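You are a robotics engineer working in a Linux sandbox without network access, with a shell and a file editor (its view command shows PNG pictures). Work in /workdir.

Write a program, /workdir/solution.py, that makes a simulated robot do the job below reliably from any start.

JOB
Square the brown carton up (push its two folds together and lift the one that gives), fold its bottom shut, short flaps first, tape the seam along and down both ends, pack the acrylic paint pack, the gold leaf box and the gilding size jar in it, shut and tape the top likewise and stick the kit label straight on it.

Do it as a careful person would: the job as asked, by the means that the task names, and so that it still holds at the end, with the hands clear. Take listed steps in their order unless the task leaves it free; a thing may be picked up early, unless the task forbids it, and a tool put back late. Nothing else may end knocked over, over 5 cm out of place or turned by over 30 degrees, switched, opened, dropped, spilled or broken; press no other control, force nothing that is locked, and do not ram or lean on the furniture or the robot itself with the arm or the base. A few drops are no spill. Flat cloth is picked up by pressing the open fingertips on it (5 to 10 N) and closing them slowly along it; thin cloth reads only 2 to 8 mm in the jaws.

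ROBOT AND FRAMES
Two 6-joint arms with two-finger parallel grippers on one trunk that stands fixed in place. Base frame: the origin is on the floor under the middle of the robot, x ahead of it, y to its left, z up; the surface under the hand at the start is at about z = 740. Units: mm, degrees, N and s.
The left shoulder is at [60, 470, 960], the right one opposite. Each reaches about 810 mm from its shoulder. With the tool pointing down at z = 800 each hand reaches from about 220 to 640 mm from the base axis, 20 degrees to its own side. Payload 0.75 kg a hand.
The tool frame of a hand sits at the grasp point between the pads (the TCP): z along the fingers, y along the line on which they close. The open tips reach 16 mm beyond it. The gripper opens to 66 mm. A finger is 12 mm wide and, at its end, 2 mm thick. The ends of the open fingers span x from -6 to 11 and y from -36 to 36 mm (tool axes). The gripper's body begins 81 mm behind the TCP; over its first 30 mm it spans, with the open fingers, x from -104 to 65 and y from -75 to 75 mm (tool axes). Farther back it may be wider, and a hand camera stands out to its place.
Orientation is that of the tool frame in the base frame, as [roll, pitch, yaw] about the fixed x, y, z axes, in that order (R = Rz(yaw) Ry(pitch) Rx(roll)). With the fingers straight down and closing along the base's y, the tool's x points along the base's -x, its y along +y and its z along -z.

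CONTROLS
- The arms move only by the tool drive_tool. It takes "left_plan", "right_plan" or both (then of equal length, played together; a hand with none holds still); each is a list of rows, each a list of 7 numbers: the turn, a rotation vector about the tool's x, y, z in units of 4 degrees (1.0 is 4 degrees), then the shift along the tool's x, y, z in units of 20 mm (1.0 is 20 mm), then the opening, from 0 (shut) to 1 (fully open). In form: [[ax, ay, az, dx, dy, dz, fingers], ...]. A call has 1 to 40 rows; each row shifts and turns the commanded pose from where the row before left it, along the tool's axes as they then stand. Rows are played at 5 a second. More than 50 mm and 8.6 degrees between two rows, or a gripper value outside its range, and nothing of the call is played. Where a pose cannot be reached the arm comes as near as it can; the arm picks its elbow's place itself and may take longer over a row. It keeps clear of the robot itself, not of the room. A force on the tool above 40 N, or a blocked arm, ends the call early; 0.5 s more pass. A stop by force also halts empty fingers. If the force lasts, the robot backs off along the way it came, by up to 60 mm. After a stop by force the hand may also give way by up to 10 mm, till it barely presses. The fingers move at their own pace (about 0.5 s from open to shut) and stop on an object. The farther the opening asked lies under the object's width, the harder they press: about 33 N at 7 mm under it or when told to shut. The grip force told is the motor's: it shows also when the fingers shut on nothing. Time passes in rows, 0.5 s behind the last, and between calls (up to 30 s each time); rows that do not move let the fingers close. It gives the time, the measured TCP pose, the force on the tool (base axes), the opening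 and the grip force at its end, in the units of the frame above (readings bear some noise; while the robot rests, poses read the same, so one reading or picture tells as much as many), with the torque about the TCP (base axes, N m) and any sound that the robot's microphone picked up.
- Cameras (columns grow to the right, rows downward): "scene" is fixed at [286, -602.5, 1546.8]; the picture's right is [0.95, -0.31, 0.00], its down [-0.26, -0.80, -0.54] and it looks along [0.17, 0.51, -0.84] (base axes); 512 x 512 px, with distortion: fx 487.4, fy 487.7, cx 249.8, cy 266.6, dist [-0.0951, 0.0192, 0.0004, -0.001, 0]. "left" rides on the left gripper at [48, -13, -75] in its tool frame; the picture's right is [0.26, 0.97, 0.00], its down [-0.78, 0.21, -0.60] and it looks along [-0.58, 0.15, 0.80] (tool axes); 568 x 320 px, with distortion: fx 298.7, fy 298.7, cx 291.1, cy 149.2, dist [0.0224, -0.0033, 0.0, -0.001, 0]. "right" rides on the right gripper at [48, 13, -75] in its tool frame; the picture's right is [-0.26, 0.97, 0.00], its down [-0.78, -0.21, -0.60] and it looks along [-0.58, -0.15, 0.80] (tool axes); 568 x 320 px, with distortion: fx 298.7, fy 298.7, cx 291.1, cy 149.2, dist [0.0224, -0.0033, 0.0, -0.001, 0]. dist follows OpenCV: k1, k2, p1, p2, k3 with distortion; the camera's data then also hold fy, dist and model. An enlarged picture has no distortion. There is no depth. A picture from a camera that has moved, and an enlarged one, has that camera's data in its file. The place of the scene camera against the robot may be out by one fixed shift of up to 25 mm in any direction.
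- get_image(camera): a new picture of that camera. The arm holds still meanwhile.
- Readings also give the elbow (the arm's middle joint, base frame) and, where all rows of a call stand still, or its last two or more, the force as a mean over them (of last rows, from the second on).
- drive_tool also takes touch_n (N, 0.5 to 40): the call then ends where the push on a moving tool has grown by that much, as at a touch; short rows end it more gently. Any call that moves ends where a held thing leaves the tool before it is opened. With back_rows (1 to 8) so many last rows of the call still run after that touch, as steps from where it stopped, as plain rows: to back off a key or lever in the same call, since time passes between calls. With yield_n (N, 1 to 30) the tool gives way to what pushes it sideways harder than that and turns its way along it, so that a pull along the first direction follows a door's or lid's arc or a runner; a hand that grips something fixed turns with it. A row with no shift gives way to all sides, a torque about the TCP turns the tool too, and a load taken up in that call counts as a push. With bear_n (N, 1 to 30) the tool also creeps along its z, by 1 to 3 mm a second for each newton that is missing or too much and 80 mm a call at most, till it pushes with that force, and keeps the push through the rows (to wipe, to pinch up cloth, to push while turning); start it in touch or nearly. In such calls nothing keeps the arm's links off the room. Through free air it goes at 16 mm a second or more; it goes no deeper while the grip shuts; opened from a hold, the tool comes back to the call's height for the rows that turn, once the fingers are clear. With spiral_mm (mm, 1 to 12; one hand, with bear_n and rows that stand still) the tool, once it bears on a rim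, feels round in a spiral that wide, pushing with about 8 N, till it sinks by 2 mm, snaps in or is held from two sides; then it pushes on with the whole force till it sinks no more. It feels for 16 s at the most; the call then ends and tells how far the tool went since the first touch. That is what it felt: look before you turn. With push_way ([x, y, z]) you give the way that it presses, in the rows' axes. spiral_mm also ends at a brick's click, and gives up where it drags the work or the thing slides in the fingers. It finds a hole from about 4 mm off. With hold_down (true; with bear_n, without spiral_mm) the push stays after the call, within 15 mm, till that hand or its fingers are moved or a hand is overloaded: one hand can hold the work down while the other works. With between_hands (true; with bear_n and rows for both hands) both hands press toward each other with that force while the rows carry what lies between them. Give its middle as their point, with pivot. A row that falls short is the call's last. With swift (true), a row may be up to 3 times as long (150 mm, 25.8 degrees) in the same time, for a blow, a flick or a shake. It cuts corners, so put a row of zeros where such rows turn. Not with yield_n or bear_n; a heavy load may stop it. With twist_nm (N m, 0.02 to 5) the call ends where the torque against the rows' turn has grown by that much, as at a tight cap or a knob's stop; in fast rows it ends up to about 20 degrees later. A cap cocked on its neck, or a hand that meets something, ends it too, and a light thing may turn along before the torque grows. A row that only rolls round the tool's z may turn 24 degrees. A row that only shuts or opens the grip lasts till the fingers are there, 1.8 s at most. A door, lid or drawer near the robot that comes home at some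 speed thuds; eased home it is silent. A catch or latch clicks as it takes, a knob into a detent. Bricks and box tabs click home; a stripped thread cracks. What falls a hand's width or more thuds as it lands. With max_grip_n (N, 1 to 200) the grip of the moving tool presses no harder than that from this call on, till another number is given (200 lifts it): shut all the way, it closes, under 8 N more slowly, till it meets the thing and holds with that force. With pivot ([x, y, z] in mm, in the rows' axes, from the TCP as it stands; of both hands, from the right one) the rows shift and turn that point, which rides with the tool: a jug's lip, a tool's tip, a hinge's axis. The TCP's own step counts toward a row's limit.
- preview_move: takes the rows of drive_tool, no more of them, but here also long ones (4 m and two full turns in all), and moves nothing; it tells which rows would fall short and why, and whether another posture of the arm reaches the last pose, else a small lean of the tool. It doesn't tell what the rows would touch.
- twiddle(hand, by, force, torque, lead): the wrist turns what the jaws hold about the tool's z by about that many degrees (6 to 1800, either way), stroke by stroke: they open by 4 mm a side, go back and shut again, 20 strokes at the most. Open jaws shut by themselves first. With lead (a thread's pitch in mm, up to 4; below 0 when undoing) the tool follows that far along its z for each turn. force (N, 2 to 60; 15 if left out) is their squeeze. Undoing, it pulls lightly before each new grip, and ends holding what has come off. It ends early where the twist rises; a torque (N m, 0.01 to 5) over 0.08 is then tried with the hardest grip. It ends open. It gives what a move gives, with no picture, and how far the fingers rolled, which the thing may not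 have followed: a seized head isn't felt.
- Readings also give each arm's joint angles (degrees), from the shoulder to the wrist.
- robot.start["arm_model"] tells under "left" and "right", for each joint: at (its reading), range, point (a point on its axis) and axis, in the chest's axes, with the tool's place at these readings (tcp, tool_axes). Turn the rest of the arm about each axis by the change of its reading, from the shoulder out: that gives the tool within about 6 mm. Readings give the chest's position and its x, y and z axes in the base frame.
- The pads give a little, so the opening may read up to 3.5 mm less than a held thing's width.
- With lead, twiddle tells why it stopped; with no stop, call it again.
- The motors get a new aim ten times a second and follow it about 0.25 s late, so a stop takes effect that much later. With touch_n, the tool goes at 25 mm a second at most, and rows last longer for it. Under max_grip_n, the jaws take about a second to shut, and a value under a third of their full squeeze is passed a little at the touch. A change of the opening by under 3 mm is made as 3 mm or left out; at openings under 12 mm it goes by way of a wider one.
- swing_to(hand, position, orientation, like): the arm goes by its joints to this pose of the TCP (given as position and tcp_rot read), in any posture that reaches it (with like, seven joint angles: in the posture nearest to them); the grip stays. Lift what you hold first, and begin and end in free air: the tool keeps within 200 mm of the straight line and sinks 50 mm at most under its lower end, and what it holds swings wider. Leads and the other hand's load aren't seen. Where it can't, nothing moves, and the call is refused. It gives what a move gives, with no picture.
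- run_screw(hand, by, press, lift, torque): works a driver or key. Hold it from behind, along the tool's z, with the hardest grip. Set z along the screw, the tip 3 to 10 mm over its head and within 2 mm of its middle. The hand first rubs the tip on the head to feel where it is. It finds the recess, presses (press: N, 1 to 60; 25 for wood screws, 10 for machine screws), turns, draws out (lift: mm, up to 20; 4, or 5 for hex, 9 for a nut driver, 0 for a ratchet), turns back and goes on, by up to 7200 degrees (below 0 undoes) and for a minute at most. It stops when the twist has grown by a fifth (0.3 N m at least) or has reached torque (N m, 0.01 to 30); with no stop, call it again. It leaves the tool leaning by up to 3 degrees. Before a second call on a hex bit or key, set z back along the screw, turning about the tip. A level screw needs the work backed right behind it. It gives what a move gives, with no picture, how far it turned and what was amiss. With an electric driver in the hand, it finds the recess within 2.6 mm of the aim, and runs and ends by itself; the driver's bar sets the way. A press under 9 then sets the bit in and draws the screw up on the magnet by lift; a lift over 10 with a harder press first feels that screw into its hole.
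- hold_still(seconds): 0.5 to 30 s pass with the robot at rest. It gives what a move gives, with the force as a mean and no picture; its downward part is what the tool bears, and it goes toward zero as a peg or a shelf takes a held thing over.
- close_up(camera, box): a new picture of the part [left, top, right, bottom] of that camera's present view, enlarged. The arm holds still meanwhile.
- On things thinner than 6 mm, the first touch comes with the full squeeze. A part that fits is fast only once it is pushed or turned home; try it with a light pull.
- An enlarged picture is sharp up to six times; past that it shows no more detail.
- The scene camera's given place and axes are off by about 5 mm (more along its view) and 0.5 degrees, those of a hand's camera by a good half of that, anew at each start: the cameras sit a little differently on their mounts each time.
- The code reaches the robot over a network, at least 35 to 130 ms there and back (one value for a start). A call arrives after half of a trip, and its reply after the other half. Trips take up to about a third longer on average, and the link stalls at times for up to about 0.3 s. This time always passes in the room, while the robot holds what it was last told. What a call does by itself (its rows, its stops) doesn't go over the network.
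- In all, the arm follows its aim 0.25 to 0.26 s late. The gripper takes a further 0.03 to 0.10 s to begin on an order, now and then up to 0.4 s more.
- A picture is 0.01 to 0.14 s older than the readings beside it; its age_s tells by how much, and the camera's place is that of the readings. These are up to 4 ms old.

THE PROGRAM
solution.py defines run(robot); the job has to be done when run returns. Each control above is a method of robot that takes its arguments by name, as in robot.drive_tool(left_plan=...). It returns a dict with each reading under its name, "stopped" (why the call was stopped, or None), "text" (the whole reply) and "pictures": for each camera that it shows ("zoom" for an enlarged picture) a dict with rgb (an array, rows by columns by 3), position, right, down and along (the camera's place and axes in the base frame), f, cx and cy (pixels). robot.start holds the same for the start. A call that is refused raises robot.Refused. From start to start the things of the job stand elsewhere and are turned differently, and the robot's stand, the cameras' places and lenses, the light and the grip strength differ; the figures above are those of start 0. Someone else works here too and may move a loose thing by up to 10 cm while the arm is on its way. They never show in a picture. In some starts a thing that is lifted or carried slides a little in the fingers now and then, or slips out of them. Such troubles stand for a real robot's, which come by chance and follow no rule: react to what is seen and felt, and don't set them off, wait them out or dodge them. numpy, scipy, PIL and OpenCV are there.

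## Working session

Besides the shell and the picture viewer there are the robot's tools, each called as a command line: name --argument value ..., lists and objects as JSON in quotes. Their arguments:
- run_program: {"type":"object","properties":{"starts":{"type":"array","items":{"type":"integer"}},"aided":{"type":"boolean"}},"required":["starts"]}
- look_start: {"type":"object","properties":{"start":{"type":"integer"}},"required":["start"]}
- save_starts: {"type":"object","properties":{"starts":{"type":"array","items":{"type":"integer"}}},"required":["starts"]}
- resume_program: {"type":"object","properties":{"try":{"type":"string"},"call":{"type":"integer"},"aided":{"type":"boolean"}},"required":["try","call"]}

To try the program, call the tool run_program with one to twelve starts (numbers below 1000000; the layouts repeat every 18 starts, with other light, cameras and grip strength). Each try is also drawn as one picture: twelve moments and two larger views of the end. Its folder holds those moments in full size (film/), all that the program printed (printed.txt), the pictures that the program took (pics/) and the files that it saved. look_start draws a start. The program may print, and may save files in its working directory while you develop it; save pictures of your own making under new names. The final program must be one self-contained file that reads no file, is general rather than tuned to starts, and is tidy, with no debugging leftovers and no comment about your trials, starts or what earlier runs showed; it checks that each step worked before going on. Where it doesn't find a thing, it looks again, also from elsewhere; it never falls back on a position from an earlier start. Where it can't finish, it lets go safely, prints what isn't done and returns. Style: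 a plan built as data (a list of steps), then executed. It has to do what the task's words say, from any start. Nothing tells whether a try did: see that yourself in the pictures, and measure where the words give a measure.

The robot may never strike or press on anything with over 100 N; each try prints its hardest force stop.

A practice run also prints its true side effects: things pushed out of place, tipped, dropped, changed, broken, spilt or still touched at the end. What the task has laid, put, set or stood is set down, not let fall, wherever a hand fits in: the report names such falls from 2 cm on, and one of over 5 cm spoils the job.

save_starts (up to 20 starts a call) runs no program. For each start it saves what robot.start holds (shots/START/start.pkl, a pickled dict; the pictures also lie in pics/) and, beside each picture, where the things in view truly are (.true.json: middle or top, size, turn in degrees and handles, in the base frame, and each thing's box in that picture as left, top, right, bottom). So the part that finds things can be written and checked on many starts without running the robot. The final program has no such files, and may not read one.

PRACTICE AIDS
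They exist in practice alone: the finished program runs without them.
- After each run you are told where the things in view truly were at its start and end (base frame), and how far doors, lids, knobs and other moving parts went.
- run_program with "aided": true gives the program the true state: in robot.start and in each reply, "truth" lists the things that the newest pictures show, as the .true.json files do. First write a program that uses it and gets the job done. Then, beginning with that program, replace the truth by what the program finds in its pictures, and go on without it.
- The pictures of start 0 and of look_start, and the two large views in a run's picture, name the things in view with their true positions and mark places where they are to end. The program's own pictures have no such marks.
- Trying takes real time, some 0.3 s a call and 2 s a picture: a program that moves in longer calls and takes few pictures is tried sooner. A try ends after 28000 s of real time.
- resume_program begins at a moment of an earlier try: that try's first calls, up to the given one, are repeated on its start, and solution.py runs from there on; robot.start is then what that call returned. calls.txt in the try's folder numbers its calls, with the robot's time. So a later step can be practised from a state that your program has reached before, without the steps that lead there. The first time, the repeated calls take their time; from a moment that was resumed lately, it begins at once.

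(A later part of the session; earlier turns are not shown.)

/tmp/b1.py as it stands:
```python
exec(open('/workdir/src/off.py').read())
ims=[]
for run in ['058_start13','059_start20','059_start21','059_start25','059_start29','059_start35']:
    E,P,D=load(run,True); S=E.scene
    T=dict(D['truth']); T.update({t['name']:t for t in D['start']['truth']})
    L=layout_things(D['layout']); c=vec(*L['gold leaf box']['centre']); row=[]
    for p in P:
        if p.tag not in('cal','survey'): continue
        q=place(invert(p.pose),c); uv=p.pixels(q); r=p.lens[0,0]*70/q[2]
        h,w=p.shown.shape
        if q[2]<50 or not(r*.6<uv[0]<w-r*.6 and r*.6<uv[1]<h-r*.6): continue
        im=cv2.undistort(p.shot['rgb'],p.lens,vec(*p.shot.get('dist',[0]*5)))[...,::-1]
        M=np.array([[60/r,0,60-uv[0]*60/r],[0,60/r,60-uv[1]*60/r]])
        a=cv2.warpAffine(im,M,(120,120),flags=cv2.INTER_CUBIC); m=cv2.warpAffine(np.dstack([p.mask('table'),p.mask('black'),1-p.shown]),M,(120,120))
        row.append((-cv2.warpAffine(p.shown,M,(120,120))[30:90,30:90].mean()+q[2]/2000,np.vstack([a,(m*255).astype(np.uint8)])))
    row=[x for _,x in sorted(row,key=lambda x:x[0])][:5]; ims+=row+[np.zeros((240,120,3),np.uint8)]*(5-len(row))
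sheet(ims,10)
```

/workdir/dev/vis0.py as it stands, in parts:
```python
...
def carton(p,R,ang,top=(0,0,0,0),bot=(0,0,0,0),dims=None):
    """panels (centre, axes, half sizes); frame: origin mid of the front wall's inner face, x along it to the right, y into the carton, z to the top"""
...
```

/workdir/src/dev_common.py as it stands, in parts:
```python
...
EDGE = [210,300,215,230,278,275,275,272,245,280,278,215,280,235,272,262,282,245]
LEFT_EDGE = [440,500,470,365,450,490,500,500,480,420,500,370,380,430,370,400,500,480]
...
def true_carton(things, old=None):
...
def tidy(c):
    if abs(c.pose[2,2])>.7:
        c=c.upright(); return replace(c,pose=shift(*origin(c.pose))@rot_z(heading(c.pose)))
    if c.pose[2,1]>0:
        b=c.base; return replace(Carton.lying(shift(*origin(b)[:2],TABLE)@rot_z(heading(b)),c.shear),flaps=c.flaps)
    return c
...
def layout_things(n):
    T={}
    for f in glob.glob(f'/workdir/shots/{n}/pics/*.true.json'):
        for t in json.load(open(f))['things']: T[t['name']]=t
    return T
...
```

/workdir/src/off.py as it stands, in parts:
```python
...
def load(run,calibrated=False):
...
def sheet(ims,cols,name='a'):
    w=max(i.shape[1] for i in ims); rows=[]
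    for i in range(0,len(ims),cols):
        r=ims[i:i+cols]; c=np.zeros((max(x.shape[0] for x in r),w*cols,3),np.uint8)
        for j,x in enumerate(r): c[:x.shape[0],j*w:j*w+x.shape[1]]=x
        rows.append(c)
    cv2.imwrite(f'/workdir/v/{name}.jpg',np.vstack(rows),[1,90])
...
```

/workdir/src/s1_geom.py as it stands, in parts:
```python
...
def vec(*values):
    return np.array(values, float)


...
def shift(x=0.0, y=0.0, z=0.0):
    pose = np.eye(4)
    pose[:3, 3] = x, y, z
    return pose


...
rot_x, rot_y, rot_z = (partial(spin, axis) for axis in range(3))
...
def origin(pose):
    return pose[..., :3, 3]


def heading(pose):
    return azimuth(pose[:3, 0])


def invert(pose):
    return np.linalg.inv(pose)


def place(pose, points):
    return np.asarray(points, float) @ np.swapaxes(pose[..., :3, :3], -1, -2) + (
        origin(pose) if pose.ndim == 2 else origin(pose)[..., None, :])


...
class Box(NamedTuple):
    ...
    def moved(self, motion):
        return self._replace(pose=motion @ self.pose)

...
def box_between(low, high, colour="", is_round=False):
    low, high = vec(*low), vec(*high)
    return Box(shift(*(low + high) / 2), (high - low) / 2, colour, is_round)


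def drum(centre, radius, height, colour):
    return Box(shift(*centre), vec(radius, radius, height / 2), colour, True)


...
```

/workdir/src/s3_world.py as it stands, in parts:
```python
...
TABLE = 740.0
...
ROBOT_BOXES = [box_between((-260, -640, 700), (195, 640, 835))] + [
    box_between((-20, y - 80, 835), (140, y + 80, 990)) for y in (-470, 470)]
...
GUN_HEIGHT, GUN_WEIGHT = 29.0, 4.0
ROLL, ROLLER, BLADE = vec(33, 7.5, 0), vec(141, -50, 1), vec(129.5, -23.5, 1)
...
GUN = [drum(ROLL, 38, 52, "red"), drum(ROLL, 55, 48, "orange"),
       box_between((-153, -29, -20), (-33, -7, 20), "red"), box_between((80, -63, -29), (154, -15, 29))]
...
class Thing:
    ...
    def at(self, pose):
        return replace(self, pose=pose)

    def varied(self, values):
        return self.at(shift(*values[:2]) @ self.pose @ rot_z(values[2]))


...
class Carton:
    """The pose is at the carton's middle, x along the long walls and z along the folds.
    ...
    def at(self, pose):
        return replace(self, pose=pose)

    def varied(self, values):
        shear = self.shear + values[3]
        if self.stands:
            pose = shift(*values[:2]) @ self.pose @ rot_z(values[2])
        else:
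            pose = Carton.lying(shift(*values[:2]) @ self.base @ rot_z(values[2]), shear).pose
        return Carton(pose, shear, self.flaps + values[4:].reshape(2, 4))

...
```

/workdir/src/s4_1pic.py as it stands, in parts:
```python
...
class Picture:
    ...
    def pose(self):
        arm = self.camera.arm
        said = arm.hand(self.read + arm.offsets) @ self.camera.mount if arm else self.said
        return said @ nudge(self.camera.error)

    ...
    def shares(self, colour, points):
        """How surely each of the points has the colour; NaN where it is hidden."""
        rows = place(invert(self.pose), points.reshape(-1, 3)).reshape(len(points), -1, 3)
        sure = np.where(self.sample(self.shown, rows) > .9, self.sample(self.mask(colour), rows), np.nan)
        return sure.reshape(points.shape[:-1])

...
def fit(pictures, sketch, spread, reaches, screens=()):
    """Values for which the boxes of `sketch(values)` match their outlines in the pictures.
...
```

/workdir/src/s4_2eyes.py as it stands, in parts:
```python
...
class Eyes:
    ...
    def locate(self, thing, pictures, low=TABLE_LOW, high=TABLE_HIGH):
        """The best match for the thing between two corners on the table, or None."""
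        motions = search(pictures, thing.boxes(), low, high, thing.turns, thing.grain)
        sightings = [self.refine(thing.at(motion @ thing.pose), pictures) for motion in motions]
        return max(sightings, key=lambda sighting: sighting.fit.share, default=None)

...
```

View /workdir/v/a.jpg

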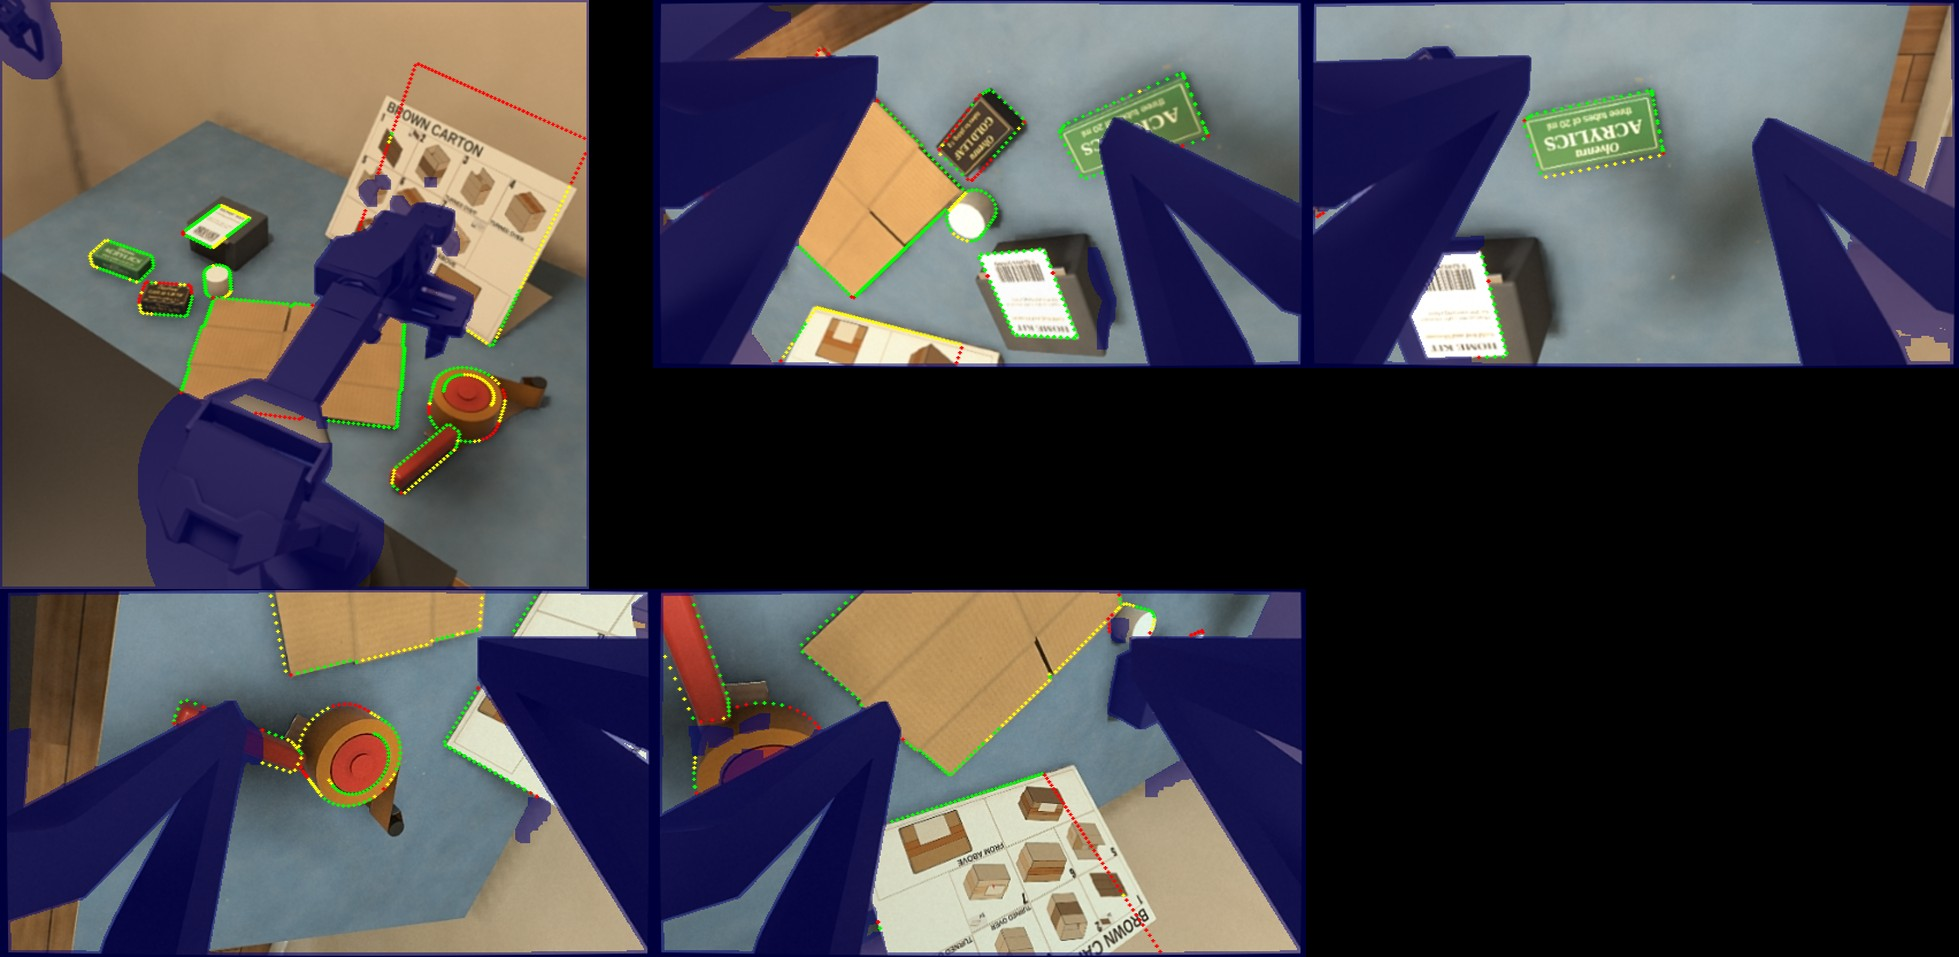

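```bash
cd /workdir; export OMP_NUM_THREADS=1 OPENBLAS_NUM_THREADS=1; sed -i "s/D\['layout'\]/int(run.split('start')[1])%18/" /tmp/b1.py; python /tmp/b1.py && echo ok
```

```text
ok
```

View /workdir/v/a.jpg

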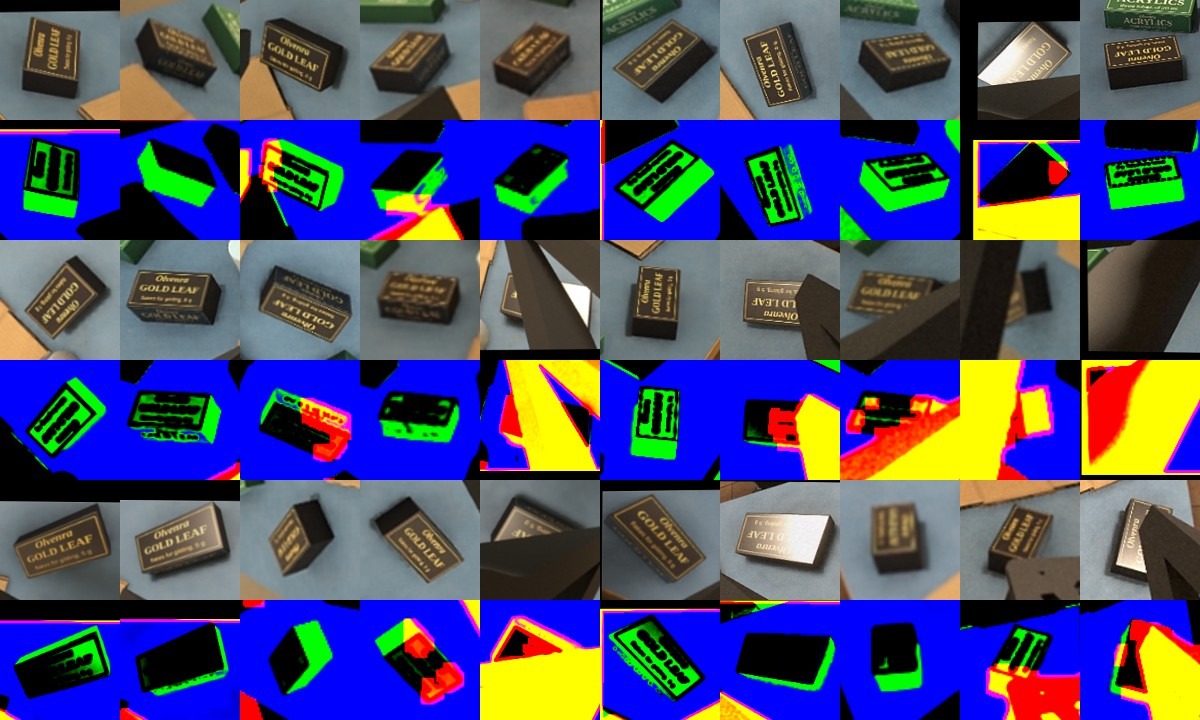

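```bash
cd /workdir; export OMP_NUM_THREADS=1 OPENBLAS_NUM_THREADS=1; cat > /tmp/b2.py <<'E'
exec(open('/workdir/src/off.py').read())
np.set_printoptions(precision=1)
for run in ['058_start13','059_start20','059_start21','059_start25','059_start29','059_start35']:
    E,P,D=load(run,True); S=E.scene; S.carton=Carton(**D['guess']).varied(D['values'][:12])
    T=dict(D['truth']); T.update({t['name']:t for t in D['start']['truth']}); tc=tidy(true_carton(D['truth'].values()))
    gauge=S.carton.pose@invert(tc.pose); pics=[p for p in P if p.tag in('cal','survey')]
    n=int(run.split('start')[1])%18
    t=T.get('red tape gun')
    if t:
        g=gauge@shift(*t['centre'][:2],0)@rot_z(t['yaw']); g=shift(*origin(g)[:2],TABLE+GUN_HEIGHT)@rot_z(heading(g))
        def sk(v):
            r=ROLL+vec(v[0],v[1],0)
            return [b.moved(g) for b in [drum(r,38+v[2],52+v[3],'red'),drum(r,55+v[4],48+v[5],'orange'),box_between((-153+v[6],-29+v[7],-20+v[8]),(-33+v[9],-7+v[10],20+v[11]),'red'),GUN[3]]]
        r=fit(pics,sk,np.ones(12)*6,(12,8,5,3,3),ROBOT_BOXES); print(run,'gun',t['centre'][2],r.values,r.matched,r.shown)
    s=E.locate(S.leaflet.at(shift(0,0,TABLE)),[p for p in P if p.tag=='survey'],high=vec(900,480))
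    def sk(v): return [box_between((0,-175-v[3],0),(2,175+v[3],380+v[4]),'white').moved(s.thing.varied(v[:3]).pose@rot_y(20+v[5]))]
    r=fit(pics,sk,vec(30,30,10,30,40,6),(50,30,20,12,8,5,3),ROBOT_BOXES); print('    leaf',origin(s.thing.varied(r.values).pose),round(heading(s.thing.varied(r.values).pose),1),r.values[3:],r.matched,r.shown)
print([ (k,v) for k,v in T.items() if 'gun' in k or 'feeder' in k or 'sheet' in k or 'instr' in k]); print(T.keys())
E
python /tmp/b2.py
```

```text
058_start13 gun 769.0 [ 3.1  3.  -2.2  5.1 -2.9  0.9  2.4  2.4  4.6  8.5 -0.6 -4.4] 858 1187
    leaf [ 657.7 -265.8  740. ] 0.2 [ -6.7 -76.5   8.8] 1144 1609
059_start20 gun 769.0 [ 3.2  1.8 -1.9 -2.1 -2.8  1.1  1.6  2.5  3.5  7.9 -0.2 -4. ] 1302 1749
    leaf [ 610.1 -113.   740. ] 1.6 [-7.7  0.   6.8] 874 1267
059_start21 gun 769.0 [ 2.4  1.8 -2.  -2.8 -3.3  2.4 -0.3  3.4  6.   4.6  0.7 -2.9] 948 1324
    leaf [ 675.8 -221.7  740. ] -10.9 [36.4  0.   9. ] 1301 1748
059_start25 gun 769.0 [ 5.7  1.9 -1.9 -3.3 -2.6  2.   4.5  0.9  4.6 11.  -1.1 -5.2] 1145 1432
    leaf [ 678.2 -245.3  740. ] -0.3 [-9.5  0.   9. ] 1048 1455
059_start29 gun 769.0 [ 5.2  2.9 -2.8  6.7 -2.5 -1.   4.3  1.6  2.2  8.9 -2.3 -5.3] 451 635
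    leaf [ 667.2 -370.2  740. ] -4.6 [ 36.3 -75.6   8.8] 1209 1693
059_start35 gun 769.0 [ 2.5  1.6 -3.   8.  -4.1  2.2  3.   0.6  4.7  8.5 -0.1 -5. ] 987 1379
    leaf [ 686.1 -120.2  740. ] -5.5 [36.5 -0.   4.7] 828 1268
[('label feeder', {'name': 'label feeder', 'centre': [560.0, 140.0, 777.0], 'size': [120.0, 118.0, 75.0], 'yaw': -100.0, 'tilt': 0, 'foot_top_z': [740.0, 815.0]}), ('red tape gun', {'name': 'red tape gun', 'centre': [458.0, -493.0, 769.0], 'size': [307.0, 125.0, 58.0], 'yaw': -5.0, 'tilt': 0, 'foot_top_z': [740.0, 798.0], 'handles': [[363.0, -503.0, 769.0]]})]
dict_keys(['brown carton', 'acrylic paint pack', 'brown carton inside', 'gold leaf box', 'gilding size jar', 'kit label', 'brown carton left wall', 'brown carton left bottom flap', 'brown carton front bottom flap', 'brown carton back wall', 'brown carton back bottom flap', 'brown carton left top flap', 'brown carton front top flap', 'brown carton back top flap', 'label feeder', 'red tape gun', 'leaflet', 'brown carton right bottom flap'])
```

```bash
cd /workdir; export OMP_NUM_THREADS=1 OPENBLAS_NUM_THREADS=1; python - <<'E'
exec(open('/workdir/src/off.py').read())
for n in range(18):
    T=layout_things(n); t=T.get('leaflet'); g=T.get('red tape gun')
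    print(n,t and (t['centre'],t['size'],t['yaw'],t['tilt'],t['foot_top_z']), g and (g['centre'][:2],g['yaw']))
E,P,D=load('059_start20',True); print([t for t in list(D['truth'].values())+D['start']['truth'] if t['name']=='leaflet'][:1])
E
```

```text
0 None None
1 None None
2 None None
3 None ([432.0, -470.0], -12.0)
4 None None
5 None None
6 None None
7 None None
8 None None
9 None None
10 None None
11 None None
12 None None
13 None None
14 None None
15 None None
16 None None
17 None ([458.0, -493.0], -5.0)
[{'name': 'leaflet', 'centre': [701.0, -62.0, 873.0], 'size': [420.0, 193.0, 265.0], 'yaw': -88.0, 'tilt': 0, 'foot_top_z': [740.0, 1005.0]}]
```

```bash
cd /workdir; export OMP_NUM_THREADS=1 OPENBLAS_NUM_THREADS=1; cat > /tmp/b3.py <<'E'
exec(open('/workdir/src/off.py').read())
ims=[]
for run in ['058_start13','059_start20','059_start21','059_start25','059_start29','059_start35']:
    E,P,D=load(run,True); pics=[p for p in P if p.tag in('cal','survey')]
    xs,ys=np.arange(100,1100,5.),np.arange(-1000,700,5.)
    G=np.stack(np.meshgrid(xs,ys,[TABLE],indexing='ij'),-1)[:,:,0]
    sh=np.array([np.where(place(invert(p.pose),G.reshape(-1,3))[:,2].reshape(G.shape[:2])>50,p.shares('table',G),np.nan) for p in pics])
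    n=np.isfinite(sh).sum(0); t=np.nansum(sh,0)
    im=np.dstack([255*np.minimum(t/2,1),255*t/np.maximum(n,1),255*(n==0)]).astype(np.uint8)
    k=int(run.split('start')[1])%18
    im[int((EDGE[k]-100)/5),::4]=255; im[::4,int((LEFT_EDGE[k]+1000)/5)]=255
    ims.append(im[::-1,::-1])
sheet(ims,3)
E
python /tmp/b3.py && echo ok
```

```text
ok
```

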